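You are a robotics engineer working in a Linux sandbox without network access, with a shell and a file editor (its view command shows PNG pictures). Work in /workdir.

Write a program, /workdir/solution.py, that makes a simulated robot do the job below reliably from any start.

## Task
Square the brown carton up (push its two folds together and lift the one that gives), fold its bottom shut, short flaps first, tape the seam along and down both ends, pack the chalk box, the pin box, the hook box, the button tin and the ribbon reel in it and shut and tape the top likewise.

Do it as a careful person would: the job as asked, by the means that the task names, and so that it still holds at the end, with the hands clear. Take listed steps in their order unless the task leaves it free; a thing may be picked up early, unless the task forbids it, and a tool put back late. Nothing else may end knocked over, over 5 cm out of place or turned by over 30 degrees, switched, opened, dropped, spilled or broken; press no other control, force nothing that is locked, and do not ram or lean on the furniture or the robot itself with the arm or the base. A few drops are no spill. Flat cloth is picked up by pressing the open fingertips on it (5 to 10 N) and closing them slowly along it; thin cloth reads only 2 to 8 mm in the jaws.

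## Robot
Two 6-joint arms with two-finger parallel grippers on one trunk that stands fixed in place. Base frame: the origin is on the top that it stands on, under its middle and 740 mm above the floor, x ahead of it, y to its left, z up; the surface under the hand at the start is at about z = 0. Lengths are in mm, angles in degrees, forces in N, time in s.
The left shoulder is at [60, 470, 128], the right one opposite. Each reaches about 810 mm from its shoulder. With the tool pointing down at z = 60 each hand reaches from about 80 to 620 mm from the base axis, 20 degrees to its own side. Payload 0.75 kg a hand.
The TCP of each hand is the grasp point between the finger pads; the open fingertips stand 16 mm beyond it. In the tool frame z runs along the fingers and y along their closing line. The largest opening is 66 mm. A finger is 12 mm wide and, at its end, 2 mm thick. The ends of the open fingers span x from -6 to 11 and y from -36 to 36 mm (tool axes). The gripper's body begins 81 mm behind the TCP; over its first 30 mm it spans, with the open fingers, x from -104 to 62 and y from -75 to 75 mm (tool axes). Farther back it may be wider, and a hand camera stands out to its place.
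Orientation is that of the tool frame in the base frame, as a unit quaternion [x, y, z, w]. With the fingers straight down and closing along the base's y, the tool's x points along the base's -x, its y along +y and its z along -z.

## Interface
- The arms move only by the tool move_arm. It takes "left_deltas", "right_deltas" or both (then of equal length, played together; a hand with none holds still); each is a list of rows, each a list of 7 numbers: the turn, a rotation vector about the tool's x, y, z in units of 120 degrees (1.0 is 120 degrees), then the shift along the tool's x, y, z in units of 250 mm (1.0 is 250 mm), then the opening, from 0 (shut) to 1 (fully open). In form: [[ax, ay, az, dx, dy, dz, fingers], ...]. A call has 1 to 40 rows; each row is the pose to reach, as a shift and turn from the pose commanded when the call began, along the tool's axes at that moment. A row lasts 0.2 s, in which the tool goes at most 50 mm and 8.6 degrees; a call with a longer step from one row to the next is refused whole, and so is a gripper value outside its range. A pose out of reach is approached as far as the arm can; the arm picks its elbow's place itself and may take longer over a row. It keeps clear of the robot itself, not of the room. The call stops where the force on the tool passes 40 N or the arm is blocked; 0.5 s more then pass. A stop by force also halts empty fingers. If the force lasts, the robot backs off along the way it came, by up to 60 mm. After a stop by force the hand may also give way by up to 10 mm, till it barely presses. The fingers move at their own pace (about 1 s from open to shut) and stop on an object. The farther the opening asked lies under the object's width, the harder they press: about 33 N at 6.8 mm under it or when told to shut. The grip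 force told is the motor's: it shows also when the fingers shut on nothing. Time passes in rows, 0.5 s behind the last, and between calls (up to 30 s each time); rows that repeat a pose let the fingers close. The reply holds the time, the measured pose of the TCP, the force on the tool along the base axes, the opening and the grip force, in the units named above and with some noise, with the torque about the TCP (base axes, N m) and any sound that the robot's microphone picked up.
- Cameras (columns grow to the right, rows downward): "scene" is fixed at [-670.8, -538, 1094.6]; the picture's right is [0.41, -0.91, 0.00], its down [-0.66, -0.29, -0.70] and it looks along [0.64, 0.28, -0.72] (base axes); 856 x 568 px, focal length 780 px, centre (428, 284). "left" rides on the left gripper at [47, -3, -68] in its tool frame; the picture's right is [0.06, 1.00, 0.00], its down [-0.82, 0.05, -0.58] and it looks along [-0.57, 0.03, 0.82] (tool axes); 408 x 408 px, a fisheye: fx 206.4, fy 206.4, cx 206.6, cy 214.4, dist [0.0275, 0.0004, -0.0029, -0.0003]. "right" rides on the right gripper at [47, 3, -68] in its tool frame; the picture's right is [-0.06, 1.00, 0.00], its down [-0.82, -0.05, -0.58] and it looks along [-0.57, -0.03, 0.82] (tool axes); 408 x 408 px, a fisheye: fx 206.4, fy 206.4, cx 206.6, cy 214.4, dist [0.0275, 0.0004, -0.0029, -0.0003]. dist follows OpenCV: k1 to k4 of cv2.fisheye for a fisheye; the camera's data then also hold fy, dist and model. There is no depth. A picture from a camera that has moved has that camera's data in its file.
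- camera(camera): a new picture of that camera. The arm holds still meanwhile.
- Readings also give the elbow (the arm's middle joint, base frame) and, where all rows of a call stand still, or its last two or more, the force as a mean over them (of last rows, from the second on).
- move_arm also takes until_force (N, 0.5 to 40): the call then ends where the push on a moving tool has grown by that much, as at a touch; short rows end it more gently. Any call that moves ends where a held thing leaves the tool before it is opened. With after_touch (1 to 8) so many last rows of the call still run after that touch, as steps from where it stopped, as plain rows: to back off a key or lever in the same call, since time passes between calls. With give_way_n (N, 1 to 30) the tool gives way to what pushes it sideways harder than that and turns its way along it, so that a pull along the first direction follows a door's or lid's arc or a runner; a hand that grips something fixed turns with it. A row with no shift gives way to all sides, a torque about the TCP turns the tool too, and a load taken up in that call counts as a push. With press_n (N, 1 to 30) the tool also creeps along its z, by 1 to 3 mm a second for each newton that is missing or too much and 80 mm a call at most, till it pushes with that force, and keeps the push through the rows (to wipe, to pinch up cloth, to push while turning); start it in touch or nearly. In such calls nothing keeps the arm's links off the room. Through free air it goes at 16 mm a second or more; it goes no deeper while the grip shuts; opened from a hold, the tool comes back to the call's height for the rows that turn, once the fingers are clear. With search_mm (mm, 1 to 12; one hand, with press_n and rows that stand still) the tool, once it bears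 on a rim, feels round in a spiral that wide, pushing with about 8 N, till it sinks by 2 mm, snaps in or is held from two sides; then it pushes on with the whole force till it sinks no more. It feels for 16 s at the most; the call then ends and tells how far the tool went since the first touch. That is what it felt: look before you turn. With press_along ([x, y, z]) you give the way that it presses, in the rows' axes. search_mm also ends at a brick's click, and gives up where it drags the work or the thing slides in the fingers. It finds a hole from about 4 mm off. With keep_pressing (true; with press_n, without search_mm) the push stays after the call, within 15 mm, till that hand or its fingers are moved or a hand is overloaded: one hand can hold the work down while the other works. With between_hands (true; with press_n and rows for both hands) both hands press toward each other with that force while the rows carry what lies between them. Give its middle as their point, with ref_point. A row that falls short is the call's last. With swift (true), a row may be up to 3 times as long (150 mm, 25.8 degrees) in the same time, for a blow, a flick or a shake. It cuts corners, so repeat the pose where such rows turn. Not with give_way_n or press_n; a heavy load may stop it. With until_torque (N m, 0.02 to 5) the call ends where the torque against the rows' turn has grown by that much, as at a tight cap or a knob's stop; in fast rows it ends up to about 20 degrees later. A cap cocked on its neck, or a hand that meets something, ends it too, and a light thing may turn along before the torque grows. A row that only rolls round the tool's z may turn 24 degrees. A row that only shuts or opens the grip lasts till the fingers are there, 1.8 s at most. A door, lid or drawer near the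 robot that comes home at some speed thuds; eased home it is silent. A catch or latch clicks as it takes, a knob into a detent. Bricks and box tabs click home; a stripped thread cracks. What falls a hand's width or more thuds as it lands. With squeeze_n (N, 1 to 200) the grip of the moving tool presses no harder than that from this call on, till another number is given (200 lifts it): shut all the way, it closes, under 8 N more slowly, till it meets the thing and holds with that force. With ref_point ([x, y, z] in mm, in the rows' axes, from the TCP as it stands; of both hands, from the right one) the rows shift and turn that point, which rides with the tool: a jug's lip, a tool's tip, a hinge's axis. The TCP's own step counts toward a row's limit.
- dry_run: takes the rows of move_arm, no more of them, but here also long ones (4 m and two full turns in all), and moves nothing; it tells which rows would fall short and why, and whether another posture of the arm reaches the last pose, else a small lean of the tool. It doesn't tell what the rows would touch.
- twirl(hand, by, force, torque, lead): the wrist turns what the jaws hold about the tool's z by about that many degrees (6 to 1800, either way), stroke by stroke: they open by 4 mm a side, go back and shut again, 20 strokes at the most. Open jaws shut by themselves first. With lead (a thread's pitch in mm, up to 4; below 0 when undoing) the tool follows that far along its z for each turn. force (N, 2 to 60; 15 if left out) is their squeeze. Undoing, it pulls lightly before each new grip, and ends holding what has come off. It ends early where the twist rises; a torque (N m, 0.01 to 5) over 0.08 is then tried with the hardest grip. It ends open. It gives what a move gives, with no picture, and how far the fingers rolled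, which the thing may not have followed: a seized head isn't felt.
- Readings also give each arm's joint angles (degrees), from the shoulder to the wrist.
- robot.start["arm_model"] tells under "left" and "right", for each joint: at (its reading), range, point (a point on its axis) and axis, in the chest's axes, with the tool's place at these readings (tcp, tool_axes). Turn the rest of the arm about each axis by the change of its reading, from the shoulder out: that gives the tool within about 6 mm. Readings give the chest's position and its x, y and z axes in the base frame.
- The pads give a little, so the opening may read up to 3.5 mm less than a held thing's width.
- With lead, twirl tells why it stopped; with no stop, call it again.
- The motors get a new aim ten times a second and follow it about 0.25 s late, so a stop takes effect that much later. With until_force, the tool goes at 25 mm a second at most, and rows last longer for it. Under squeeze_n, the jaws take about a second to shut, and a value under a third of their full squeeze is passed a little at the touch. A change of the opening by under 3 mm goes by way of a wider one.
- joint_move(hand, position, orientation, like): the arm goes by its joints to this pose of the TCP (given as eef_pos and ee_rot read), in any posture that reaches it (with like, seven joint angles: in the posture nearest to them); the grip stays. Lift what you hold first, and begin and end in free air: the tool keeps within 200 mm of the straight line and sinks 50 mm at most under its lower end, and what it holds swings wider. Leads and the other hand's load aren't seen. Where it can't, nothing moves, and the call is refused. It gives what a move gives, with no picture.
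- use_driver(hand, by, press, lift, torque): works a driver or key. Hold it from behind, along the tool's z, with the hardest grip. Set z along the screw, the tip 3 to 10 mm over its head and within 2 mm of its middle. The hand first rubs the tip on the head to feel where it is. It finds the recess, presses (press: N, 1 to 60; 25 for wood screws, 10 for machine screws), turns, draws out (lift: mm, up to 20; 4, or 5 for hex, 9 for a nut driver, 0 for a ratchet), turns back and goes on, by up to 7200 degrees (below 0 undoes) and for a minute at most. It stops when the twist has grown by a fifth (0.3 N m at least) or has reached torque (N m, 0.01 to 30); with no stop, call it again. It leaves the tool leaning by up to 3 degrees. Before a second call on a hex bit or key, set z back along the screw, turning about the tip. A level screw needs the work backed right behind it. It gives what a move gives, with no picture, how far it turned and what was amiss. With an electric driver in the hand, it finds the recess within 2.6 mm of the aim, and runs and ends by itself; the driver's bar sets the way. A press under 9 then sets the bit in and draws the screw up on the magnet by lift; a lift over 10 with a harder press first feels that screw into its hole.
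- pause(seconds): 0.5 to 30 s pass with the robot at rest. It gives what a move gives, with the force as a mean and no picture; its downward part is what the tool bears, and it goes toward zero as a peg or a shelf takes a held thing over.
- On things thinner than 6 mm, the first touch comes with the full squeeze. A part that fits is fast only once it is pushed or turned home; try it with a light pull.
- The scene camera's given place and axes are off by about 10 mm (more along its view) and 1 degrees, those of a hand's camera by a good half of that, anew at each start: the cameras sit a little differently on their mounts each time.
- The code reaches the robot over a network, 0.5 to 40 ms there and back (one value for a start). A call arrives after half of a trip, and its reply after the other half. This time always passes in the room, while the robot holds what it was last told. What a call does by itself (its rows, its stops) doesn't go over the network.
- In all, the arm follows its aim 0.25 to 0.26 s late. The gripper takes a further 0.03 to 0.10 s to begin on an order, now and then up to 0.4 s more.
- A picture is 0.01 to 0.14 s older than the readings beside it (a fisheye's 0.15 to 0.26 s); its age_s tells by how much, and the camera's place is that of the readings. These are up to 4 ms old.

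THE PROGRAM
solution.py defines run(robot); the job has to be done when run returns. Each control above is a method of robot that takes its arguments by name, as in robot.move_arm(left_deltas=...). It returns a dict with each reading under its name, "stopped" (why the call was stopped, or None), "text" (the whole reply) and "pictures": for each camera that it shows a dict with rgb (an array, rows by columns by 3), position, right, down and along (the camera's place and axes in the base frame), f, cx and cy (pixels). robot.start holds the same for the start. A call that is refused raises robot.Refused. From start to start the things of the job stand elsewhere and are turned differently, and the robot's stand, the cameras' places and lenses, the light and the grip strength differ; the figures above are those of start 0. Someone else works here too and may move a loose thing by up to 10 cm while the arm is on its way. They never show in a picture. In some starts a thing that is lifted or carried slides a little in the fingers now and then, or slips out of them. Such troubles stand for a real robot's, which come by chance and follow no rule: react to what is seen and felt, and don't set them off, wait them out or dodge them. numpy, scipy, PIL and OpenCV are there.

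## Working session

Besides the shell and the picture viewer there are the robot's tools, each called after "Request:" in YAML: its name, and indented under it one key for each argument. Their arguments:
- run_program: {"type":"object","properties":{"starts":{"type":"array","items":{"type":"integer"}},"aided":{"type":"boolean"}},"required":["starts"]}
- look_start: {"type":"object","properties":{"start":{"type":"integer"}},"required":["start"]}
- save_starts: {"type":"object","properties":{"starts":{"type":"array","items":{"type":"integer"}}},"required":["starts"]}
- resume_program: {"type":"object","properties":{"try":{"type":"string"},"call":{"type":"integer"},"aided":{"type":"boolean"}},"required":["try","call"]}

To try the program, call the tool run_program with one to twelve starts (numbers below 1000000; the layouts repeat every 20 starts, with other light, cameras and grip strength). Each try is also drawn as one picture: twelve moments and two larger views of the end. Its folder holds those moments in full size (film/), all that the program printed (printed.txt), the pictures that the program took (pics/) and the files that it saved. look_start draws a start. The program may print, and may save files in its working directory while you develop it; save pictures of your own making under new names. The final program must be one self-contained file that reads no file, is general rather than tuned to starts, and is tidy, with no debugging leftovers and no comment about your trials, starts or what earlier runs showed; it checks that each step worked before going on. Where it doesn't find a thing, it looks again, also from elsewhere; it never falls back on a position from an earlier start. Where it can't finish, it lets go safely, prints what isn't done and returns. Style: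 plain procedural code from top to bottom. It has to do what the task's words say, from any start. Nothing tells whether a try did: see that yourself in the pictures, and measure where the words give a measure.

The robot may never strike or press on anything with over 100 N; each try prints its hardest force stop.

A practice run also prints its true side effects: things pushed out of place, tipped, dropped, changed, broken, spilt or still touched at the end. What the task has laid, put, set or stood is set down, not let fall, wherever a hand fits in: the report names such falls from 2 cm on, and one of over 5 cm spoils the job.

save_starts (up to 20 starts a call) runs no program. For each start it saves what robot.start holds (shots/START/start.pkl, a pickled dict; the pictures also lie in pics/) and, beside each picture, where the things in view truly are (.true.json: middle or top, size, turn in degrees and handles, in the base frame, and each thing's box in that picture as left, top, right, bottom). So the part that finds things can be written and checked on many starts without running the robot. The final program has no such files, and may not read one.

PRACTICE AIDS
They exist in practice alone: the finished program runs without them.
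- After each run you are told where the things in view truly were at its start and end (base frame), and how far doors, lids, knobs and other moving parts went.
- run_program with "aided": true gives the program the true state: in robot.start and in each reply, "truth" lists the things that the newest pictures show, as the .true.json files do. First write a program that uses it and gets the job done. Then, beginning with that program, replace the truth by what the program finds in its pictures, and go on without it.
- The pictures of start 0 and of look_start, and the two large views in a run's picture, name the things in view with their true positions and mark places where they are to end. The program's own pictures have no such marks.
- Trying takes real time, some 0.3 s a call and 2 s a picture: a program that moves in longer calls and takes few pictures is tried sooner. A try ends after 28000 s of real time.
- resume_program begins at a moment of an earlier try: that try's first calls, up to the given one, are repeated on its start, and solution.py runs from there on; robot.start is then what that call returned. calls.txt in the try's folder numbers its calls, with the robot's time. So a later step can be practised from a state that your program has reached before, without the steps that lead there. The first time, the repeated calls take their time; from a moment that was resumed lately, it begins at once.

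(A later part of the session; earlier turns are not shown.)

```bash
cd /workdir; cat src/p2.py
```

```text
# ---------------------------------------------------------------- finding a shape in pictures

View = namedtuple('View', 'p R hand focal centre dist hsv shades hidden')
Paint = namedtuple('Paint', 'hue spread saturation pale', defaults=[False])
Fit = namedtuple('Fit', 'pose values match')


def view_of(shot, hand):
    """A hand camera's picture, white-balanced on its grey parts. The black robot hides what is behind it."""
    rgb = cv2.GaussianBlur(shot['rgb'].astype(np.float32), (0, 0), 0.7)
    top = rgb.max(axis=2)
    grey = rgb[(rgb.min(axis=2) > 0.78 * top) & (top > 70) & (top < 252)]
    white = np.median(grey, axis=0) if len(grey) > 500 else np.full(3, 150, np.float32)
    rgb *= 1 + (white.mean() / white - 1) * np.clip((258 - top[..., None]) / 20, 0, 1)
    light = rgb.mean(axis=2, keepdims=True)
    hsv = cv2.cvtColor(rgb, cv2.COLOR_RGB2HSV)
    black = (top < 75) & (np.ptp(rgb, axis=2) < 9 + 0.2 * top)
    return View(*camera_pose(shot), hand, np.array([shot['f'], shot['fy']]), np.array([shot['cx'], shot['cy']]), shot['dist'], hsv,
                np.dstack([(rgb - light) / (light + 25), 0.6 * np.log(light + 25)]),
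                cv2.morphologyEx(black.astype(np.float32), cv2.MORPH_OPEN, np.ones((5, 5))))


def corrected(view, error):
    """The camera where it truly stands, given the errors of its arm."""
    mount = rig.mount[view.hand]
    R = view.R @ mount.R.T
    tool = bent(view.hand, Pose(view.p - R @ mount.p, R), error[:6])
    return view._replace(p=local(tool, *(mount.p + error[9:])), R=tool.R @ turn_by(error[6:9]) @ mount.R)


def fisheye(view, angle):
    return angle * np.polyval([*view.dist[::-1], 1], angle ** 2)


def project(view, points):
    ray = (points - view.p) @ view.R
    aside = np.hypot(ray[..., 0], ray[..., 1]) + 1e-9
    return view.centre + view.focal * ray[..., :2] * (fisheye(view, np.arctan2(aside, ray[..., 2])) / aside)[..., None]


def improved(misfit, change, doubt, weight, blur):
    """One robust least-squares step for unknowns that are each doubted by so much. Also returns the misfit that remains."""
    gaps = misfit(change)
    slopes = np.array([(misfit(change + nudged) - gaps) * 100 for nudged in np.diag(doubt / 100)]).T
    step = np.zeros(len(doubt))
    for _ in range(6):
        trust = weight / (1 + ((gaps + slopes @ step) / blur) ** 2) ** 2 / max(1, blur / 2) ** 2
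        step = -np.linalg.solve(slopes.T * trust @ slopes + np.eye(len(doubt)), slopes.T * trust @ gaps + change / doubt)
    return change + step * doubt, gaps + slopes @ step


def sample(image, pixels, outside=0.):
    flat = pixels.reshape(-1, pixels.shape[-2], 2).astype(np.float32)
    parts = [cv2.remap(image, flat[first:first + 30000], None, cv2.INTER_LINEAR, borderValue=outside)
             for first in range(0, len(flat), 30000)]
    return np.concatenate(parts).reshape(pixels.shape[:-1] + image.shape[2:])


def painted(view, paint):
    """1 where a picture has that colour, 0 where it has another and 0.5 where it is hidden."""
    hue, saturation = view.hsv[..., 0], view.hsv[..., 1]
    share = (np.clip((paint.spread - np.abs(wrapped(hue - paint.hue))) / 4 + 0.5, 0, 1)
             * np.clip(3 * saturation / paint.saturation - 2, 0, 1))
    if paint.pale:
        share = np.maximum(share, np.clip(3 - saturation / 0.06, 0, 1))
    return np.where(view.hidden > 0, 0.5, share).astype(np.float32)


def rim_points(faces):
    """Points along the sides of convex faces, and the step from each to the next."""
    points, steps = [], []
    for face in faces:
        count = 40 // len(face)
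        sides = np.roll(face, -1, axis=0) - face
        points.append((face + sides * (np.arange(count)[:, None, None] + 0.5) / count).reshape(-1, 3))
        steps.append(np.tile(sides / count, (count, 1)))
    return np.vstack(points), np.vstack(steps)


def first_hit(faces, eye, points):
    """How far towards each point a line of sight meets the nearest face: 1 at the point, infinite for none."""
    nearest = np.full(len(points), np.inf)
    for face in faces:
        normal = np.cross(face[1] - face[0], face[2] - face[1])
        share = (face[0] - eye) @ normal / ((points - eye) @ normal + 1e-9)
        inward = np.cross(normal, np.roll(face, -1, axis=0) - face)
        inside = ((eye + share[:, None] * (points - eye)) @ inward.T >= (face * inward).sum(axis=1)).all(axis=1)
        nearest = np.where(inside & (share > 0), np.minimum(nearest, share), nearest)
    return nearest


def rims_from(eye, faces):
    """The rim points; across each a unit vector, outwards on the silhouette; which are visible, and which on the silhouette."""
    points, steps = rim_points(faces)
    across = np.cross(steps, points - eye)
    across /= np.linalg.norm(across, axis=1, keepdims=True) + 1e-9
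    distance = np.linalg.norm(points - eye, axis=1)
    visible = first_hit(faces, eye, points) > 1 - 4 / distance
    ahead, behind = (np.isfinite(first_hit(faces, eye, points + across * side * distance[:, None] / 150)) for side in (1, -1))
    return points, np.where(ahead[:, None], -across, across), visible, visible & (ahead != behind)


def posed(pose, faces):
    return [pose.p + np.asarray(face, float) @ pose.R.T for face in faces]


def search(views, faces, paint, near, reach, swivel, step=10):
    """Tries level shifts and turns of a pose for that colour inside the shape's silhouette and another outside."""
    offsets = np.arange(-reach, reach + 1, step)
    shifts = np.array([[x, y, 0.] for x in offsets for y in offsets])
    probes = []
    for view in views:
        points, outwards, _, silhouette = rims_from(view.p, posed(near, faces))
        points, outwards = points[silhouette], outwards[silhouette]
        inner = np.vstack([points - outwards * step * 0.8, (points + points.mean(axis=0)) / 2])
        probes.append((view, cv2.GaussianBlur(painted(view, paint), (0, 0), 2), inner - near.p, points + outwards * step - near.p))
    best = (-np.inf, near)
    for angle in np.arange(-swivel, swivel + 1, 6):
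        R = turn(Z, angle)
        score = np.mean([sign * sample(mask, project(view, near.p + shifts[:, None] + part @ R.T), 0.5).mean(axis=1)
                         for view, mask, inner, outer in probes for sign, part in ((2, inner), (-2, outer))], axis=0)
        if score.max() > best[0]:
            best = (score.max(), Pose(near.p + shifts[score.argmax()], R @ near.R))
    return best[1]


def edges_near(view, mask, faces, blur):
    """For each rim point: the pixel of the likeliest edge across it, that direction, the edge's strength, and its weight."""
    points, across, visible, silhouette = rims_from(view.p, faces)
    pixels = project(view, points)
    along = project(view, points + rim_points(faces)[1] * 0.1) - pixels
    spacing = np.linalg.norm(along, axis=1, keepdims=True) + 1e-9
    normal = along[:, ::-1] * [1, -1] / spacing
    normal *= np.sign(((project(view, points + across) - pixels) * normal).sum(axis=1, keepdims=True))
    offsets = np.arange(-2.5 * blur - 3, 2.5 * blur + 3.1, 0.5)
    lines = pixels[:, None] + normal[:, None] * offsets[:, None]
    shades, colour = sample(view.shades, lines), sample(mask, lines)
    strength = np.linalg.norm(shades[:, 8:-4] - shades[:, 4:-8], axis=2)
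    strength = strength / (strength + 0.1)
    strength[silhouette] *= np.clip(0.4 + 0.8 * (colour[:, :-12] - colour[:, 12:]), 0.1, 1.2)[silhouette]
    hidden = cv2.dilate(sample(view.hidden, lines, 1.), np.ones((1, 13)))[:, 6:-6]
    score = strength * (hidden < 0.3) * np.exp(-0.5 * (offsets[6:-6] / blur) ** 2)
    peak = (strength >= cv2.dilate(strength, np.ones((1, 5)))) * score
    best = peak.argmax(axis=1)
    weight = (silhouette if blur > 5 else visible) * (hidden[:, hidden.shape[1] // 2] < 0.3) * np.minimum(1, 2 * spacing[:, 0])
    rows = np.arange(len(points))
    return lines[rows, best + 6], normal, peak[rows, best], weight


def refine(views, shape, paint, near, values=(), doubt=(), blurs=(9, 6, 4, 3, 2, 1.5, 1.5)):
    """Lays a shape's rims on the pictures' edges by its level pose and its own values. The match is the share that fits."""
    def state(change):
        return Pose(near.p + level(change), turn(Z, change[2]) @ near.R), np.add(values, change[3:])

    def faces(change):
        pose, own = state(change)
        return posed(pose, shape(*own))

    def misfit(change):
        points = rim_points(faces(change))[0]
        return ((np.concatenate([project(view, points) for view in views]) - targets) * normals).sum(axis=1)

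    masks = [painted(view, paint) for view in views]
    change = np.zeros(3 + len(values))
    for blur in blurs:
        found = [edges_near(view, mask, faces(change), blur) for view, mask in zip(views, masks)]
        targets, normals, strength, weight = map(np.concatenate, zip(*found))
        change, gaps = improved(misfit, change, np.array([40., 40., 20., *doubt]), weight * strength, blur)
    return Fit(*state(change), weight @ ((strength > 0.2) & (np.abs(gaps) < 1.5)) / (weight.sum() + 5))


def colour_patch(views, paint, near, reach):
    """The middle of the best lone patch of a colour, about as big as a fist, on the level of a point."""
    offsets = np.arange(-reach - 80, reach + 81, 4.)
    grid = near + X * offsets[:, None, None] + Y * offsets[None, :, None]
    shares = np.array([sample(painted(view, paint), project(view, grid), 0.5) for view in views])
    share = (shares * (shares != 0.5)).sum(axis=0) / ((shares != 0.5).sum(axis=0) + 0.2)
    score = (cv2.GaussianBlur(share, (0, 0), 4) - 1.5 * cv2.GaussianBlur(share, (0, 0), 10))[20:-20, 20:-20]
    return grid[20:-20, 20:-20][np.unravel_index(score.argmax(), score.shape)]


# ---------------------------------------------------------------- measuring the arms' errors

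# joint angles from which the hand cameras see the bench and the room, with the wrists turned every way
SURVEY = [(5, 5, 60, 35, 110, 20), (20, -10, 75, 25, 100, 45), (30, -15, 90, 40, 70, 60), (40, 10, 60, 0, 118, 140),
          (45, 15, 50, 20, 118, 70), (50, -10, 80, 0, 90, 0), (55, -10, 90, -40, 65, -30), (55, -5, 70, -30, 100, -70),
          (60, 10, 60, 10, 112, -40), (35, 5, 55, -20, 115, -40)]
ARM_DOUBT = np.array([0.7, 0.5, 0.5, 2.3, 1.8, 2., 0.5, 0.5, 0.5, 4., 4., 7.])


def look(hand):
    reply = rig.robot.camera(camera=hand)
    listen(reply)
    return corrected(view_of(reply['pictures'][hand], hand), rig.error[hand])


def landmarks(view):
    """The picture's distinctive spots: their directions in the camera's axes and their descriptions."""
    grey = np.clip((view.shades[..., 3] - 1.95) * 175, 0, 255).astype(np.uint8)
    clear = (cv2.dilate(view.hidden, np.ones((7, 7))) == 0).astype(np.uint8)
    spots, marks = cv2.SIFT_create(700, contrastThreshold=0.02, enable_precise_upscale=True).detectAndCompute(grey, clear)
    flat = (np.array([spot.pt for spot in spots]) - view.centre) / view.focal
    radius, angles = np.linalg.norm(flat, axis=1) + 1e-9, np.linspace(0, 1.6, 400)
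    angle = np.interp(radius, fisheye(view, angles), angles)
    return np.column_stack([flat * (np.sin(angle) / radius)[:, None], np.cos(angle)]), np.sqrt(marks / marks.sum(axis=1, keepdims=True))


def shared_landmarks(views):
    """For each spot that shows in two pictures: the numbers of the pictures, and its direction in each."""
    found = [landmarks(view) for view in views]
    pairs, directions = [], []
    for i, j in combinations(range(len(views)), 2):
        (rays, marks), (other_rays, other_marks) = found[i], found[j]
        one, other, baseline = rays @ views[i].R.T, other_rays @ views[j].R.T, unit(views[j].p - views[i].p)
        plane = np.cross(baseline, one)
        may_meet = ((np.abs(plane @ other.T) < 0.2 * np.linalg.norm(plane, axis=1, keepdims=True))
                    & ((one @ baseline)[:, None] > other @ baseline - 0.2) & (one @ other.T > 0))
        unlike = np.sqrt(np.abs(2 - 2 * may_meet * (marks @ other_marks.T)))
        best, (least, second) = unlike.argmin(axis=1), np.partition(unlike, 1, axis=1)[:, :2].T
        sure = (least < np.minimum(0.75 * second, 0.45)) & (unlike.argmin(axis=0)[best] == np.arange(len(best)))
        pairs += [(i, j)] * sure.sum()
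        directions += zip(rays[sure], other_rays[best[sure]])
    return np.array(pairs), np.array(directions)


def arm_errors(views):
    """The errors under which the lines of sight to shared spots meet, and how many of them then do."""
    pairs, directions = shared_landmarks(views)

    def misfit(change):
        cameras = [corrected(view, change[:12] if view.hand == LEFT else change[12:]) for view in views]
        places, axes = np.array([camera.p for camera in cameras])[pairs], np.array([camera.R for camera in cameras])[pairs]
        rays = np.einsum('nvij,nvj->nvi', axes, directions)
        planes = np.cross((places[:, 1] - places[:, 0])[:, None], rays)
        return views[0].focal[0] * (planes[:, 0] * rays[:, 1]).sum(axis=1) / np.linalg.norm(planes, axis=(1, 2))

    change = np.zeros(24)
    for blur in (20, 12, 8, 5, 3, 2, 1.5, 1, 0.7, 0.7):
        change, gaps = improved(misfit, change, np.tile(ARM_DOUBT, 2), 0.6, blur)
    return {LEFT: change[:12], RIGHT: change[12:]}, np.abs(gaps) < 1


def calibrate():
    """Finds the errors of the joints and camera mounts from a look round."""
    nudge(RIGHT, Z * (345 - rig.aim[RIGHT].p[2]))
    views = []
    for change in (0, [-4, 0, 0, 5, -8, -15]):
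        for q in SURVEY:
            swing(**{hand: pose_for(hand, np.add(q, change)) for hand in SHOULDER}, hold=2)
            views += [look(hand) for hand in SHOULDER]
        errors, met = arm_errors(views)
        if met.sum() > 1000 and met.mean() > 0.5:
            rig.error = errors
            rig.aim = {hand: bent(hand, pose, errors[hand][:6]) for hand, pose in rig.aim.items()}
            return
    raise Trouble('the pictures do not tell where the hands truly are')


# ---------------------------------------------------------------- the things

HALF_LENGTH, HALF_WIDTH, FLAP = 114., 79., 75.  # the carton from outside
BOTTOM_UP, UPRIGHT = 121., 48.  # height of the walls' middle
SHORT_CREASE, LONG_CREASE, LID = 41.5, 45.5, 49.  # above the walls' middle
UP, SHUT = (0, 0, 0, 0), (88, 88, 92, 92)  # angles of the left, right, far and near flap
FLAP_STATES = [UP, (-40, -40, 0, 0), (-40, -40, 92, 92), (50, 50, 92, 92), SHUT]
BOARD = np.array([135., 100., 12.])  # half length, half width, height
GUN_HEIGHT = 29.
GUN_GRIP = 50.  # ahead of the handle's middle; a drooping gun then comes to rest with its handle under the hand's bracket
HUB, ROLLER = np.array([131., 26.5, 0.]), np.array([236., -34., GUN_HEIGHT])  # from the middle of the gun's handle
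BROWN, RED, GUN_COLOURS = Paint(33, 14, 0.2), Paint(0, 15, 0.25), Paint(18, 30, 0.6)
Item = namedtuple('Item', 'length width height round paint')
ITEMS = {'chalk box': Item(62., 55., 28., False, Paint(52, 10, 0.2)), 'button tin': Item(56., 56., 28., True, RED),
         'hook box': Item(60., 45., 25., False, Paint(145, 30, 0.15)), 'ribbon reel': Item(56., 56., 28., True, Paint(310, 29, 0.17, pale=True)),
         'pin box': Item(66., 42., 22., False, Paint(215, 25, 0.2))}


def oblong(first, last, half_width, *heights):
    return [np.array([[first, -half_width, z], [last, -half_width, z], [last, half_width, z], [first, half_width, z]]) for z in heights]


def disc(centre, radius, *heights):
    return [np.array([[centre[0] + radius * cos(angle), centre[1] + radius * sin(angle), z] for angle in range(0, 360, 18)])
            for z in heights]


def board_shape():
    return oblong(-BOARD[0], BOARD[0], BOARD[1], 0, BOARD[2])


def item_shape(size):
    if size.round:
        return disc(Z, size.width / 2, 0, size.height)
    return oblong(-size.length / 2, size.length / 2, size.width / 2, 0, size.height)


def gun_shape(neck=70):
    """The red hub and handle, then the roll of tape."""
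    return disc(HUB, 37.3, 54.3) + oblong(-60, neck, 11, 20, 38) + disc(HUB, 53.5, 4, 54)


def sleeve_shape(angle):
    """The carton lying on a long wall, its short walls at an angle to it."""
    lean = 150 * np.array([cos(angle), 0, sin(angle)]) + Z * 4
    ends = np.array([[-112., 0, 2], [112., 0, 2]])
    ring = [ends[0], ends[1], ends[1] + lean, ends[0] + lean, ends[0]]
    return [np.array([one - Y * 119, other - Y * 119, other + Y * 119, one + Y * 119]) for one, other in zip(ring, ring[1:])]


def carton_shape(middle, shear, left, right, far, near):
    """The standing carton with its upper flaps at these angles: 0 is upright and 90 shut."""
    across = np.array([sin(shear), cos(shear), 0])
    faces = []
    for out, along, crease, angle in ((across * 78, X * 113, LONG_CREASE, left), (-across * 78, X * 113, LONG_CREASE, right),
                                      (X * 113, across * 78, SHORT_CREASE, far), (-X * 113, across * 78, SHORT_CREASE, near)):
        top, inwards = out + Z * (middle + crease + 1), -unit(out - unit(along) * (out @ unit(along)))
        faces.append(np.array([out - along, out + along, top + along, top - along]))
        tip, along = top + (FLAP + 1) * (Z * cos(angle) + inwards * sin(angle)), along - unit(along) * 4
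        faces.append(np.array([top - along, top + along, tip + along, tip - along]))
    return faces


def fit_board(views, near, reach, swivel):
    return refine(views, board_shape, BROWN, search(views, board_shape(), BROWN, near, reach, swivel))


def fit_item(views, name, near, reach):
    """Finds it by its colour, which its sides may lack in the shade."""
    size = ITEMS[name]
    shape, colour = item_shape(size), size.paint._replace(pale=False)
    starts = [Pose(colour_patch(views, colour, near.p + Z * size.height, reach) - Z * size.height, near.R)]
    if not size.round:
        found = [search(views, faces, colour, starts[0], 16, 90, 4) for faces in (shape, shape[1:])]
        starts = [Pose(pose.p, turn(Z, angle) @ pose.R) for pose in found for angle in (0, 90)]
    return max((refine(views, lambda: shape, size.paint, pose, blurs=(5, 4, 3, 2, 1.5, 1.5)) for pose in starts), key=lambda fit: fit.match)


def fit_sleeve(views, near, reach, swivel, angles):
    return max((refine(views, sleeve_shape, BROWN, search(views, sleeve_shape(angle), BROWN, near, reach, swivel), [angle], [angle / 8])
                for angle in angles), key=lambda fit: fit.match)


def fit_carton(views, near, reach, swivel, middle, flaps):
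    def shape(*values):
        return carton_shape(middle, *values)

    return max((refine(views, shape, BROWN, search(views, shape(shear, *flaps), BROWN, near, reach, swivel), [shear, *flaps], [4, 10, 10, 10, 10])
                for shear in ((0, -12, 12) if flaps[2] < 45 else (0,))), key=lambda fit: fit.match)


def flap_angle(views, fit, middle, flap):
    """A flap's fitted angle, or quite another if its free rims clearly lie on edges only there."""
    masks, rims = [painted(view, BROWN) for view in views], 80 * flap + 40 + np.flatnonzero(np.arange(40) % 4)

    def support(angle):
        faces = posed(fit.pose, carton_shape(middle, *np.where(np.arange(5) == flap + 1, angle, fit.values)))
        strength, weight = np.hstack([np.array(edges_near(view, mask, faces, 1.5)[2:])[:, rims] for view, mask in zip(views, masks)])
        return (strength @ weight + 2) / (weight.sum() + 8)

    fitted = fit.values[flap + 1]
    if support(fitted) > 0.43:
        return fitted
    other = max(range(-66, 130, 3), key=support)
    return other if support(other) > max(0.42, support(fitted) + 0.13) else fitted


def fit_gun(views, near, reach, swivel):
    pose = search(views, gun_shape()[:3], RED, near, reach, 2 * swivel)
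    return refine(views, gun_shape, RED, search(views, gun_shape()[:3], RED, pose, 12, 6, 4), blurs=(4, 3, 3, 2, 2, 1.5, 1.5))


def gun_grasp(gun):
    ahead = gun.R[:, 0]
    return Pose(local(gun, GUN_GRIP, 0, GUN_HEIGHT), slanted(ahead, 39, ahead))


def fit_grip(view, tool):
    """The held gun's pose in the tool's frame. It may have drooped round the fingertips, or slid between them."""
    lying = placed(0, 0, 0)
    grasp = gun_grasp(lying)

    def drooped(angle, rise):
        return Pose(grasp.p + Z * rise - turn(Y, angle) @ grasp.p, turn(Y, angle))

    view = view._replace(**chained(grasp, inverse(tool), view)._asdict())
    best = max((refine([view], lambda *own: posed(drooped(*own), gun_shape(100)), GUN_COLOURS, lying, [angle, 0], [8, 4],
                       (20, 14, 9, 6, 4, 3, 2, 2)) for angle in (0, 7, 14)), key=lambda fit: fit.match)
    return best._replace(pose=chained(inverse(grasp), best.pose, drooped(*best.values)))


# ---------------------------------------------------------------- looking

def viewpoint(hand, target, distance, slant, aside=0, camera_side=None):
    """A tool pose that looks at a point, slanted away from the shoulder as near to the wish as the arm allows, and from aside."""
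    back = unit(level(SHOULDER[hand] - target))
    ahead = np.cross(Z, back) * MIRROR[hand]
    poses = []
    for change in sorted(range(-40, 41, 5), key=abs):
        R = pointing(-Z - back * tan(slant + change) - ahead * tan(aside), back if camera_side is None else camera_side)
        poses.append(Pose(target - R[:, 2] * distance, R))
    return max(poses, key=lambda pose: min(joint_room(hand, pose), 9))


def look_from(**poses):
    for hand in poses:
        rig.opening[hand] = FULL_OPENING
    swing(**poses, hold=2)
    return [look(hand) for hand in poses]


def see(name, take, fit, near, sure=True):
    """Fits a thing to pictures taken of its likely place. Where it isn't there, it searches widely and looks from elsewhere."""
    for aside in (0, 10, -8, 16, 4):
        views = take(near, aside)
        found = fit(views, near, 40, 18) if sure else None
        if not sure or found.match < 0.65:
            wide = fit(views, near, 150, 60 if sure else 90)
            found = wide if not sure or wide.match > found.match + 0.1 else found
        if found.match > 0.5 and apart(found.pose, near)[0] < 70:
            return found, views
        if found.match > 0.4:
            near, sure = found.pose, True
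    raise Trouble(f'the {name} is not to be seen')


def look_down_on(place, aside, distance=300):
    """Two pictures by the left hand, as a shiny top may glare in one."""
    return (look_from(left=viewpoint(LEFT, place.p, distance, -10, aside))
            + look_from(left=viewpoint(LEFT, place.p, distance, 10, aside + 15, X + Y)))


def on_board(board, point):
    return (np.abs((point - board.p) @ board.R)[:2] < BOARD[:2]).all()


def item_fitter(name, board):
    def fit(views, place, reach, swivel=0):
        item = fit_item(views, name, Pose(level(place.p) + Z * BOARD[2], place.R), reach)
        return item if on_board(board, item.pose.p) else fit_item(views, name, shifted(item.pose, -Z * BOARD[2]), 20)
    return fit


def see_item(name, near, board):
    return see(name, lambda place, aside: look_down_on(place, aside, 220), item_fitter(name, board), near)[0].pose


def see_goods(near, names, sure=True):
    """The board, and the named items on or beside it."""
    found, views = see('board', look_down_on, fit_board, near, sure)
    board, items = alike(found.pose, near), {}
    for name in names:
        found = item_fitter(name, board)(views, board, 240)
        items[name] = found.pose if found.match > 0.5 else see_item(name, found.pose if found.match > 0.3 else board, board)
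    return board, items


def see_sleeve(near, angles, sure=True):
    """The lying carton, and the angle to which it is open."""
    def take(place, aside):
        spot = local(place, 60, 0, 70 * sin(angles[0]))
        return look_from(right=viewpoint(RIGHT, spot, 310, 0, aside, -X))

    found, _ = see('carton', take, lambda *where: fit_sleeve(*where, angles), near, sure)
    return found.pose, found.values[0]


def see_carton(near, middle, flaps, hands=(LEFT, RIGHT)):
    """The standing carton, and the angles of its flaps, which need not be the expected ones."""
    def take(place, aside):
        return look_from(**{hand: viewpoint(hand, local(place, z=middle + 40), 280, 30, aside + 10) for hand in hands})

    def fit(*where):
        expected = fit_carton(*where, middle, flaps)
        others = [fit_carton(*where, middle, state) for state in FLAP_STATES if expected.match < 0.55]
        return max([expected] + others, key=lambda one: one.match)

    found, views = see('carton', take, fit, near)
    in_sight = 4 if found.values[2] < 40 else 2
    return found.pose, np.array([flap_angle(views, found, middle, flap) for flap in range(in_sight)] + list(SHUT[in_sight:]))


def see_gun(near, sure=True):
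    def take(place, aside):
        return look_from(right=viewpoint(RIGHT, local(place, 100), 270, 0, aside))

    return see('tape gun', take, fit_gun, near, sure)[0].pose


def see_grip(known=None):
    """The held gun's pose in the tool's frame."""
    for _ in range(3):
        found = fit_grip(look(RIGHT), pose_of(RIGHT))
        if found.match > 0.42:
            return found.pose
        if known and width_of(RIGHT) > 15:
            return known
        nudge(RIGHT, Z * 15, hold=2)
    raise Trouble('the tape gun is not in the hand')


def lies_in(box, name):
    """Whether an item's colour shows inside the carton."""
    view, = look_from(left=Pose(local(box, 0, 10, 215), slanted(-box.R[:, 1], 8, box.R[:, 1])))
    grid = box.p + np.array([[x, y, 55] for x in range(-104, 105, 4) for y in range(-72, 73, 4)]) @ box.R.T
    return (sample(painted(view, ITEMS[name].paint._replace(pale=False)), project(view, grid)) > 0.7).sum() > 15
```

```bash
cd /workdir; sed -n 1,440p src/p3.py
```

```text
# ---------------------------------------------------------------- sliding things about

WORK = placed(200, -20, 15)  # where both hands reach the carton and the tape gun passes the camera pole
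STATIONS = [(x, y) for x in range(130, 251, 15) for y in range(180, 331, 15)]  # for the board, left of the carton


def drag(ways, force):
    """Presses the fingertips of one or both hands on a thing and slides it along their ways. It takes two hands to turn it."""
    swing(**{hand: shifted(way[0], Z * 70) for hand, way in ways.items()})
    move(**{hand: shifted(way[0], Z * 20) for hand, way in ways.items()})
    settle(*ways)
    for hand, way in ways.items():
        if abs(touch(hand, way[0].p[2])) > 14:
            raise Trouble('the fingertips have come down on something else')
    give = {hand: Z * (rig.aim[hand].p[2] - way[0].p[2]) for hand, way in ways.items()}
    push = dict.fromkeys(ways, 0.)
    paths = {hand: ways[hand][:1] * 3 + path + path[-1:] * 2 for hand, path in in_steps(ways, 30, 6).items()}
    for step in range(1, min(map(len, paths.values()))):
        for hand, path in paths.items():
            push[hand] += np.clip(force - force_on(hand)[2], -10, 10) * 0.8
            give[hand] += 0.7 * level(path[step - 1].p - pose_of(hand).p) * (step > 2)
        if not move(**{hand: shifted(path[step], give[hand] - Z * push[hand] * softness(hand, path[step].p))
                       for hand, path in paths.items()}, mm=11, deg=3, may_stop=True):
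            break
    move(**{hand: [Pose(pose_of(hand).p + Z * rise, rig.aim[hand].R) for rise in (5, 70)] for hand in ways})


def fingers_on(hand, pose, spot, side):
    """Fingertips on a spot of a thing with the camera towards one of its sides; they slant where that helps the arm."""
    point, side = local(pose, *spot), pose.R @ side
    inward = level(SHOULDER[hand] - point)
    slant = np.interp(np.linalg.norm(inward), [170, 300, 500, 600], [22, 0, 0, -18]) * (side @ unit(inward))
    return tips_at(point, slanted(side, slant, side))


def slide(hand, spot, side, way, opening, force):
    """Drags a thing by one spot through a list of its poses."""
    rig.opening[hand] = opening
    drag({hand: [fingers_on(hand, pose, spot, side) for pose in way]}, force)


def towards_shoulder(hand, pose, spot):
    return pose.R.T @ unit(level(SHOULDER[hand] - local(pose, *spot)))


def gap_to(name, item, points):
    """Level distance of points from an item's outline."""
    size = ITEMS[name]
    offset = ((points - item.p) @ item.R)[..., :2]
    if size.round:
        return np.linalg.norm(offset, axis=-1) - size.width / 2
    beyond = np.abs(offset) - [size.length / 2, size.width / 2]
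    return np.linalg.norm(np.maximum(beyond, 0), axis=-1) + np.minimum(beyond.max(axis=-1), 0)


def flap_room(pose, box):
    """How far the hand's body is from the open carton."""
    return (np.abs((pose.p + HAND_CORNERS @ pose.R.T - box.p) @ box.R) - [HALF_LENGTH, 140, 168]).max(axis=1).min()


def free_spot(board, items, way, box):
    """A place on the board with room for two fingertips, from which a pull does not turn it; and the camera's side."""
    travel = board.R.T @ (way[-1].p - board.p)

    def worth(spot):
        tips = spot + np.outer([-32, 32], X)
        room = [(BOARD[:2] - np.abs(tips[:, :2])).min() + 10, 24]
        room += [gap_to(name, item, board.p + tips @ board.R.T).min() for name, item in items.items()]
        return min(room) - 0.001 * abs(np.cross(spot, travel)[2]) - 0.01 * np.linalg.norm(spot[:2])

    def arm_room(spot, side):
        poses = [fingers_on(LEFT, pose, spot, side) for pose in way]
        room = [min(2 * joint_room(LEFT, shifted(pose, Z * 70)) - 6, base_room(LEFT, pose)) for pose in poses]
        return min(0, *room, *[0.5 * flap_room(pose, box) - 5 for pose in poses if box]) + 0.5 * board.R[:, 1] @ (Y - X) * side[1]

    spots = sorted((np.array([x, y, BOARD[2]]) for x in range(-100, 101, 10) for y in range(-70, 71, 5)), key=worth)
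    return max(((spot, side) for spot in spots[-150:] for side in (Y, -Y)), key=lambda choice: worth(choice[0]) + arm_room(*choice))


def carried(items, board, place):
    """Where the items come to lie when the board is moved."""
    R = place.R @ board.R.T
    return {name: Pose(place.p + R @ (item.p - board.p), R @ item.R) if item.p[2] > 0 else item for name, item in items.items()}


def outline(pose, first, last, half_width):
    corners = [local(pose, x, y * half_width) for x, y in ((first, -1), (last, -1), (last, 1), (first, 1), (first, -1))]
    return np.vstack([np.linspace(*side, 12) for side in zip(corners, corners[1:])])


def board_room(board, items, taken):
    """The board's least clearance from the points taken, the pole, the left arm's base and the back of the table."""
    beyond = np.abs((np.vstack([taken, [[48, 0, 0], [34, 34, 0], [0, 48, 0]]]) - board.p) @ board.R)[:, :2] - BOARD[:2]
    edge = outline(board, -BOARD[0], BOARD[0], BOARD[1])
    room = [beyond.max(axis=1).min(), (np.interp(edge[:, 1], [190, 260], [375, 320]) - edge[:, 0]).min()]
    return min(room + [gap_to(name, item, SHOULDER[LEFT]) - 95 for name, item in items.items()])


def slide_board(board, items, worth, enough, stations, box=None):
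    """Slides the board to where it is worth most, till it is worth enough; returns it and the items as they then lie."""
    for attempt in range(5):
        places = [placed(x, y, yaw_of(board)) for x, y in stations]
        if worth(board, items) > enough:
            return board, items
        goal = max(places, key=lambda place: worth(place, carried(items, board, place)) - 0.02 * apart(place, board)[0])
        if worth(board, items) > worth(goal, carried(items, board, goal)) - 4 - 3 * attempt:
            return board, items
        way = [board, goal]
        if apart(board, goal)[0] > 150:
            low = min(way, key=lambda pose: pose.p[1])
            way.insert(1, placed(min(low.p[0], 215), max(low.p[1], 110), yaw_of(board)))
        slid = tried(slide, LEFT, *free_spot(board, items, way, box), way, 62, 16)
        board, items = slid and tried(see_goods, goal, items) or see_goods(board, items)
    raise Trouble('the board does not slide to its place')


def clear_board(board, items):
    """Makes room for squaring the carton up."""
    taken = np.vstack([outline(SQUARING, -140, 260, 122), outline(WORK, -HALF_LENGTH, HALF_LENGTH, HALF_WIDTH + 30)])
    under_hand = outline(SQUARING, -285, -235, 42)

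    def worth(place, goods):
        return min(25, board_room(place, goods, taken), *[gap_to(name, item, under_hand).min() for name, item in goods.items()])

    return slide_board(board, items, worth, 8, STATIONS)[0]


def return_board(home, board):
    slide_board(*see_goods(board, []), lambda place, items: -apart(place, home)[0], -15, [home.p[:2]])


# ---------------------------------------------------------------- squaring up

SQUARING = placed(183, -45, -121)  # the wall that lies on the table, with the flat carton between pole and leaflet


def turning_grip(way):
    """The right hand's way on the flat carton: as far from the left fold as the arm's base, the pole and the leaflet allow."""
    def poses(x, y):
        return [tips_at(local(pose, x, y, 13), SQUARING.R @ slanted(X, 3, X)) for pose in way]

    def worth(spot):
        room = [min(base_room(RIGHT, pose) - 15, pose.p[0] - 70, 215 - pose.p[0]) for pose in poses(*spot)]
        return spot[0] + 10 * min(0, *room)

    return poses(*max(((x, y) for x in range(60, 221, 20) for y in range(-80, 81, 20) if x > 130 or abs(y) > 50), key=worth))


def bring_sleeve(sleeve):
    """Slides the flat carton, whose x runs from its left fold to its right one, to where it is squared up."""
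    for attempt in range(5):
        distance, angle = apart(sleeve, SQUARING)
        if distance < 9 + 2 * attempt and angle < 4 + attempt:
            return sleeve
        if sleeve.p[1] < -230:
            way = [sleeve, placed(70 + 0.4 * sleeve.p[0], -205, yaw_of(sleeve))]
            spot = [-35, 0, 12]
            tried(slide, RIGHT, spot, towards_shoulder(RIGHT, sleeve, spot), way, FULL_OPENING, 10)
        else:
            way = [sleeve, SQUARING]
            if sleeve.p[1] < -140:
                way.insert(1, placed(148, -130, (yaw_of(sleeve) + 3 * yaw_of(SQUARING)) / 4))
            rig.opening.update(left=0, right=0)
            tried(drag, {LEFT: [tips_at(local(pose, -90, 5, 9), SQUARING.R @ slanted(X, 33, -X)) for pose in way],
                         RIGHT: turning_grip(way)}, 10)
            nudge(LEFT, Z * 80 + Y * 130)
        sleeve, _ = see_sleeve(way[-1], [2])
    raise Trouble('the flat carton does not slide to its place')


def squeeze_folds(u, start, force):
    """The right hand pushes the carton against the left one, keeping its height and line, till it bears with a force."""
    backstop = pose_of(LEFT).p
    for _ in range(24):
        off = start.p - pose_of(RIGHT).p
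        push = force_on(RIGHT) @ u
        if push > force or off @ u > 65:
            return push > force
        given, backstop = level(backstop - pose_of(LEFT).p), pose_of(LEFT).p
        move(left=shifted(rig.aim[LEFT], given * 2 + u * 1.5 * (push > 5)),
             right=shifted(rig.aim[RIGHT], -u * (3 if push > 5 else 6) + (off - u * (off @ u)) * 0.8), mm=5)
    return False


def lift_fold(force):
    """Lifts the right fold round the left one, keeping up the squeeze, till it gives; else lays it down again."""
    span, way_back = np.linalg.norm(tips_of(RIGHT) - tips_of(LEFT)), []
    for _ in range(16):
        line = tips_of(RIGHT) - tips_of(LEFT)
        if np.linalg.norm(line) < span - 7:
            return True
        along = unit(line)
        way_back.insert(0, Pose(pose_of(RIGHT).p - along * 6, rig.aim[RIGHT].R))
        nudge(RIGHT, unit(Z - along * along[2]) * 12 - along * np.clip(force - force_on(RIGHT) @ along, -4, 4) * 0.7, mm=7)
    move(right=way_back, mm=15)
    return False


def open_sleeve(sleeve, angle, height):
    """Pushes the two folds together and lifts the right one till the walls stand about square. Returns their right hinge.

    A flat carton gives most readily where the right fingertip meets it at the height of the crease."""
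    u, v = sleeve.R[:, 0], sleeve.R[:, 1]
    flat = angle < 8
    left = tips_at(local(sleeve, -126, -12), slanted(u, 42, -v))
    right = tips_at(local(sleeve, 132 + 151 * cos(angle), -12, 0 if flat else 151 * sin(angle) - 3), slanted(-u, 4, u))
    rig.opening.update(left=0, right=0)
    swing(left=shifted(left, Z * 100), right=shifted(right, Z * 100))
    move(left=shifted(left, Z * 25), right=shifted(right, Z * 25))
    settle(LEFT, RIGHT)
    touch(LEFT, left.p[2])
    left = Pose(left.p + Z * (pose_of(LEFT).p[2] - 4 - left.p[2]), left.R)
    if flat:
        touch(RIGHT, right.p[2])
        right = Pose(right.p + Z * (pose_of(RIGHT).p[2] + height - right.p[2]), right.R)
    move(left=left, right=right, hold=1)
    settle(RIGHT)
    squeezed = squeeze_folds(u, right, 23 if flat else 5)
    fold = Pose(pose_of(RIGHT).p - level(pose_of(LEFT).p), right.R)
    if not squeezed or flat and not lift_fold(26):
        move(**{hand: [Pose(pose_of(hand).p + u * away + Z * rise, rig.aim[hand].R) for rise in (3, 100)]
                for hand, away in ((LEFT, -6), (RIGHT, 6))}, mm=20)
        raise Trouble('the fold does not give')
    backstop, reached = level(pose_of(LEFT).p), np.degrees(np.arcsin(min(1, tips_of(RIGHT)[2] / 150)))
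    left = Pose(backstop + Z * left.p[2] + u * 6, left.R)
    for now in [step for step in (20, 30, 45, 60, 75) if step > reached + 5] + [84]:
        arc = 150 * (u * (cos(now) - cos(angle)) + Z * (sin(now) - sin(angle)))
        move(left=left, right=shifted(fold, backstop + arc - u * 6), mm=8, hold=1)
    return level(pose_of(LEFT).p) + u * 238


def overbend(hinge, u):
    """Leans the walls over as far as they go, so that they spring back to square. Returns the pose of the wall below."""
    R = slanted(u, 26, u)

    def at(angle, sink):
        return tips_at(hinge + 153 * (u * cos(angle) + Z * sin(angle)) + u * 6 - Z * (6 + sink), R)

    move(right=[at(90, 0), at(97, 8)], deg=4, mm=8, hold=1)
    out = shifted(rig.aim[LEFT], Z * 40 - u * 30)
    move(left=[out, shifted(out, Z * 130 - u * 80)], mm=20)
    move(right=[at(105, 10), at(115, 10)], mm=8)
    for _ in range(3):
        if tips_of(RIGHT)[2] > 119:
            move(right=[at(angle, 10) for angle in (125, 135, 150) if at(angle, 10).p[2] < rig.aim[RIGHT].p[2]], mm=5, until_force=15)
    hinge = level(pose_of(RIGHT).p + R[:, 2] * 16) + u * 102
    wait(25)
    move(right=[at(angle, min(8, (angle - 110) / 2)) for angle in (130, 120, 110, 100, 88, 76)], mm=10)
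    nudge(RIGHT, Z * 80 + u * 20)
    return placed(*(hinge - u * 112)[:2], heading(u))


def square_up():
    """Returns the pose of the wall that the opened carton lies on, and the angle of the walls."""
    sleeve, angle = see_sleeve(placed(150, -270, -100), [2], sure=False)
    for height in (7.5, 5, 9, 7, 3):
        if angle < 8:
            sleeve = bring_sleeve(sleeve)
        opened = tried(lambda: overbend(open_sleeve(sleeve, angle, height), sleeve.R[:, 0]))
        sleeve, angle = see_sleeve(opened or sleeve, [90, 55, 25, 2] if opened else [2, 25, 55, 90])
        if abs(angle - 92) < 16:
            return sleeve, angle
    raise Trouble('the carton does not stay square')


def push_past_pole(sleeve, angle):
    """Pushes the opened carton along till the right hand can get at its bottom flaps."""
    for _ in range(3):
        u = sleeve.R[:, 0]
        travel = (sleeve.p[1] + 170) / -u[1]
        if travel - 150 * cos(angle) < 10:
            return sleeve, angle
        start = tips_at(local(sleeve, -134, 0, 30), slanted(u, 45, -u))
        rig.opening[LEFT] = FULL_OPENING
        swing(left=shifted(start, Z * 60 - u * 20))
        move(left=start)
        settle(LEFT)
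        nudge(LEFT, u * (travel + 18), mm=12, hold=1)
        nudge(LEFT, Z * 110 + Y * 230 + X * 60)
        sleeve, angle = see_sleeve(shifted(sleeve, u * travel), [80])
    raise Trouble('the carton does not slide past the camera pole')


def stand_on_top(sleeve, angle):
    """Takes the lying carton by its upper bottom flap and stands it at the work place, bottom up."""
    centre = local(sleeve, 151 * cos(angle), 0, 151 * sin(angle) - 73)
    hold = np.array([np.clip(48 - 90 * cos(angle), 20, 40), -100., 77.])
    grip = pointing([-sin(35) * cos(12), cos(35) * cos(12), -sin(12)], X)
    grasp = Pose(centre + sleeve.R @ hold, sleeve.R @ grip)
    before = shifted(grasp, grasp.R[:, 2] * -58)
    rig.opening[RIGHT] = FULL_OPENING
    swing(right=Pose(before.p + Z * 35 - Y * 45, pointing(grasp.R[:, 2] - Z * 0.3, grasp.R[:, 0])))
    move(right=before)
    settle(RIGHT)
    move(right=grasp, hold=1)
    set_jaws(RIGHT, 0, squeeze_n=200)
    if width_of(RIGHT) < 1:
        raise Trouble('the hand has not got the flap')
    swivel = wrapped(yaw_of(WORK) + 180 - yaw_of(sleeve))
    path = []
    for tipped, moved, turned in ((20, 0, 0), (45, 0, 0), (70, 0.3, 0), (90, 0.75, 0.2), (90, 1, 0.6), (90, 1, 1)):
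        R = turn(Z, swivel * turned) @ sleeve.R @ turn(X, -tipped)
        point = level(centre) * (1 - moved) + WORK.p * moved + Z * (120 * sin(tipped) + 79 * cos(tipped) + 20)
        path.append(Pose(point + R @ hold, R @ turn(X, min(12, tipped / 5)) @ grip))
    move(right=path, mm=20, deg=6)
    settle(RIGHT)
    nudge(RIGHT, -Z * 20, mm=6, hold=1)
    set_jaws(RIGHT, 40)
    nudge(RIGHT, Z * 70)


def stand_up(sleeve, angle):
    for _ in range(3):
        tried(lambda: stand_on_top(*push_past_pole(sleeve, angle)))
        if tried(see_carton, WORK, BOTTOM_UP, UP):
            return
        sleeve, angle = see_sleeve(sleeve, [90, 70])
    raise Trouble('the carton does not stand')


# ---------------------------------------------------------------- flaps

def on_both_sides(at, steps):
    """Poses for both hands; side is 1 for the left hand and -1 for the right one."""
    return {hand: [at(side, *np.atleast_1d(step)) for step in steps] for hand, side in ((LEFT, 1), (RIGHT, -1))}


def swing_both(at, step):
    swing(**{hand: way[0] for hand, way in on_both_sides(at, [step]).items()})


def spread_long_flaps(box, middle, last):
    """Bends them outwards, which makes room for the hands. Each open hand straddles a flap."""
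    def at(side, angle, rise=0):
        out = box.R[:, 1] * side
        tip = (local(box, 0, 73 * side, middle + LONG_CREASE + rise)
               + 45 * (Z * cos(angle) + out * sin(angle)) + 3 * (Z * sin(angle) - out * cos(angle)))
        return tips_at(tip + 33 * (out * cos(10) - Z * sin(10)), slanted(-out, 10, box.R[:, 0]))

    rig.opening.update(left=FULL_OPENING, right=FULL_OPENING)
    swing_both(at, (-25, 70))
    move(**on_both_sides(at, [(-25, 50)]))
    settle(LEFT, RIGHT)
    move(**on_both_sides(at, [(-25, 5)]), mm=15)
    settle(LEFT, RIGHT)
    move(**on_both_sides(at, np.linspace(-10, last, 8)), mm=7, hold=1)
    wait(2)
    move(**on_both_sides(at, [last - 25, last - 50, (last - 65, 20), (last - 65, 80)]), mm=15)


# fingertips on their way round a short flap: inwards from the crease, height over it, slant of the hand. At first the
# finger's back overhangs the flap's edge like a wedge, which presses the carton on the table.
SHORT_FLAP_ARC = [(-45, 54, -20), (-22, 50, -20), (0, 40, -20), (16, 30, -12), (32, 17, 2), (42, 2, 16), (43, -14, 16),
                  (34, -30, 10), (22, -40, 4)]


def fold_short_flaps(box, middle):
    """Both at once, and far down into the carton, so that they spring back level."""
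    def at(side, inwards, height, slant):
        out, own = box.R[:, 0] * side, box.R[:, 1] * side
        return tips_at(local(box, (110 - inwards) * side, 0, middle + SHORT_CREASE + height),
                       pointing(-Z - out * tan(slant) - own * tan(19), own))

    rig.opening.update(left=0, right=0)
    swing_both(at, (-40, 115, -20))
    move(**on_both_sides(at, SHORT_FLAP_ARC[:1]))
    settle(LEFT, RIGHT)
    follow(**on_both_sides(at, SHORT_FLAP_ARC[1:]))
    wait(14)
    move(**on_both_sides(at, [(34, -25, 10), (44, 0, 14), (44, 40, 14), (30, 115, 0)]), mm=12)


def bring_to_work(box, middle, flaps):
    """Both hands pinch the spread long flaps and slide the carton to the work place. The left hand keeps its hold."""
    def at(side, place, angles, back=0):
        out, angle = place.R[:, 1] * side, -angles[0 if side > 0 else 1]
        R = slanted(-out, 20, place.R[:, 0])
        return Pose(local(place, 0, 77 * side, middle + LONG_CREASE) + (Z * cos(angle) + out * sin(angle)) * 54 - R[:, 2] * back, R)

    def both(*where):
        return {LEFT: [at(1, *where)], RIGHT: [at(-1, *where)]}

    rig.opening.update(left=56, right=56)
    swing(at(1, box, flaps, 75), at(-1, box, flaps, 75))
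    move(**both(box, flaps, 48))
    settle(LEFT, RIGHT)
    move(**both(box, flaps), mm=15)
    move(**both(box, (-20, -20)), mm=8, hold=1)
    settle(LEFT, RIGHT)
    rig.opening.update(left=0, right=0)
    play({hand: [rig.aim[hand]] for hand in SHOULDER}, hold=5, squeeze_n=200)
    follow(**{hand: way * 3 for hand, way in both(WORK, (-20, -20)).items()}, deg=3)
    let_go_of_flap(RIGHT)
    nudge(LEFT, -Z * 6)
    return WORK


def let_go_of_flap(hand):
    set_jaws(hand, 40)
    nudge(hand, rig.aim[hand].R[:, 2] * -70)


# a fingertip on its way round a long flap: distance from the seam, height over the crease, slant of the hand
LONG_FLAP_ARC = [(168, -5, 15), (148, 2, 18), (135, 22, 22), (112, 42, 27), (88, 54, 30), (64, 54, 33), (44, 42, 35),
                 (35, 24, 35), (33, 10, 35), (33, -2, 35)]


def fold_long_flaps(box, middle):
    """One after the other. The right hand stays astride the edge, a finger on its flap and one backing the wall."""
    def at(side, across, height, slant):
        a, out = box.R[:, 0], box.R[:, 1] * side
        tip = local(box, 0, across * side, middle + LONG_CREASE + height)
        if side > 0:
            return tips_at(tip, slanted(-out, slant, out))
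        R = turn(Z, -15) @ slanted(-out, slant + 10, -a)
        return tips_at(tip - R[:, 1] * 34, R)

    for hand, side in ((RIGHT, -1), (LEFT, 1)):
        if width_of(hand) < 12:
            let_go_of_flap(hand)
        rig.opening[hand] = FULL_OPENING
        swing(**{hand: at(side, 175, 110, 15)})
        move(**{hand: at(side, *LONG_FLAP_ARC[0])})
        settle(hand)
        move(**{hand: [at(side, *step) for step in LONG_FLAP_ARC]}, mm=8, deg=3, hold=1)
        press_down(hand, 14 if hand == RIGHT else 6)
    wait(5)
    move(left=[at(1, *step) for step in LONG_FLAP_ARC[-2:-6:-1] + [(88, 80, 34)]], mm=15)


def hold_long_flaps(box, middle):
    """The left hand takes over both flaps, one finger on each, at the near end."""
    a, b = box.R[:, 0], box.R[:, 1]
    back, across = b * sin(25) - a * cos(25), a * sin(25) + b * cos(25)

    def at(angle, rise=0):
        tip = (local(box, -61, 75, middle + LONG_CREASE + rise) - across * 26
               + 52 * (Z * cos(angle) - b * sin(angle)) + 8 * (b * cos(angle) + Z * sin(angle)))
        return tips_at(tip, slanted(-back, 30, back))
```

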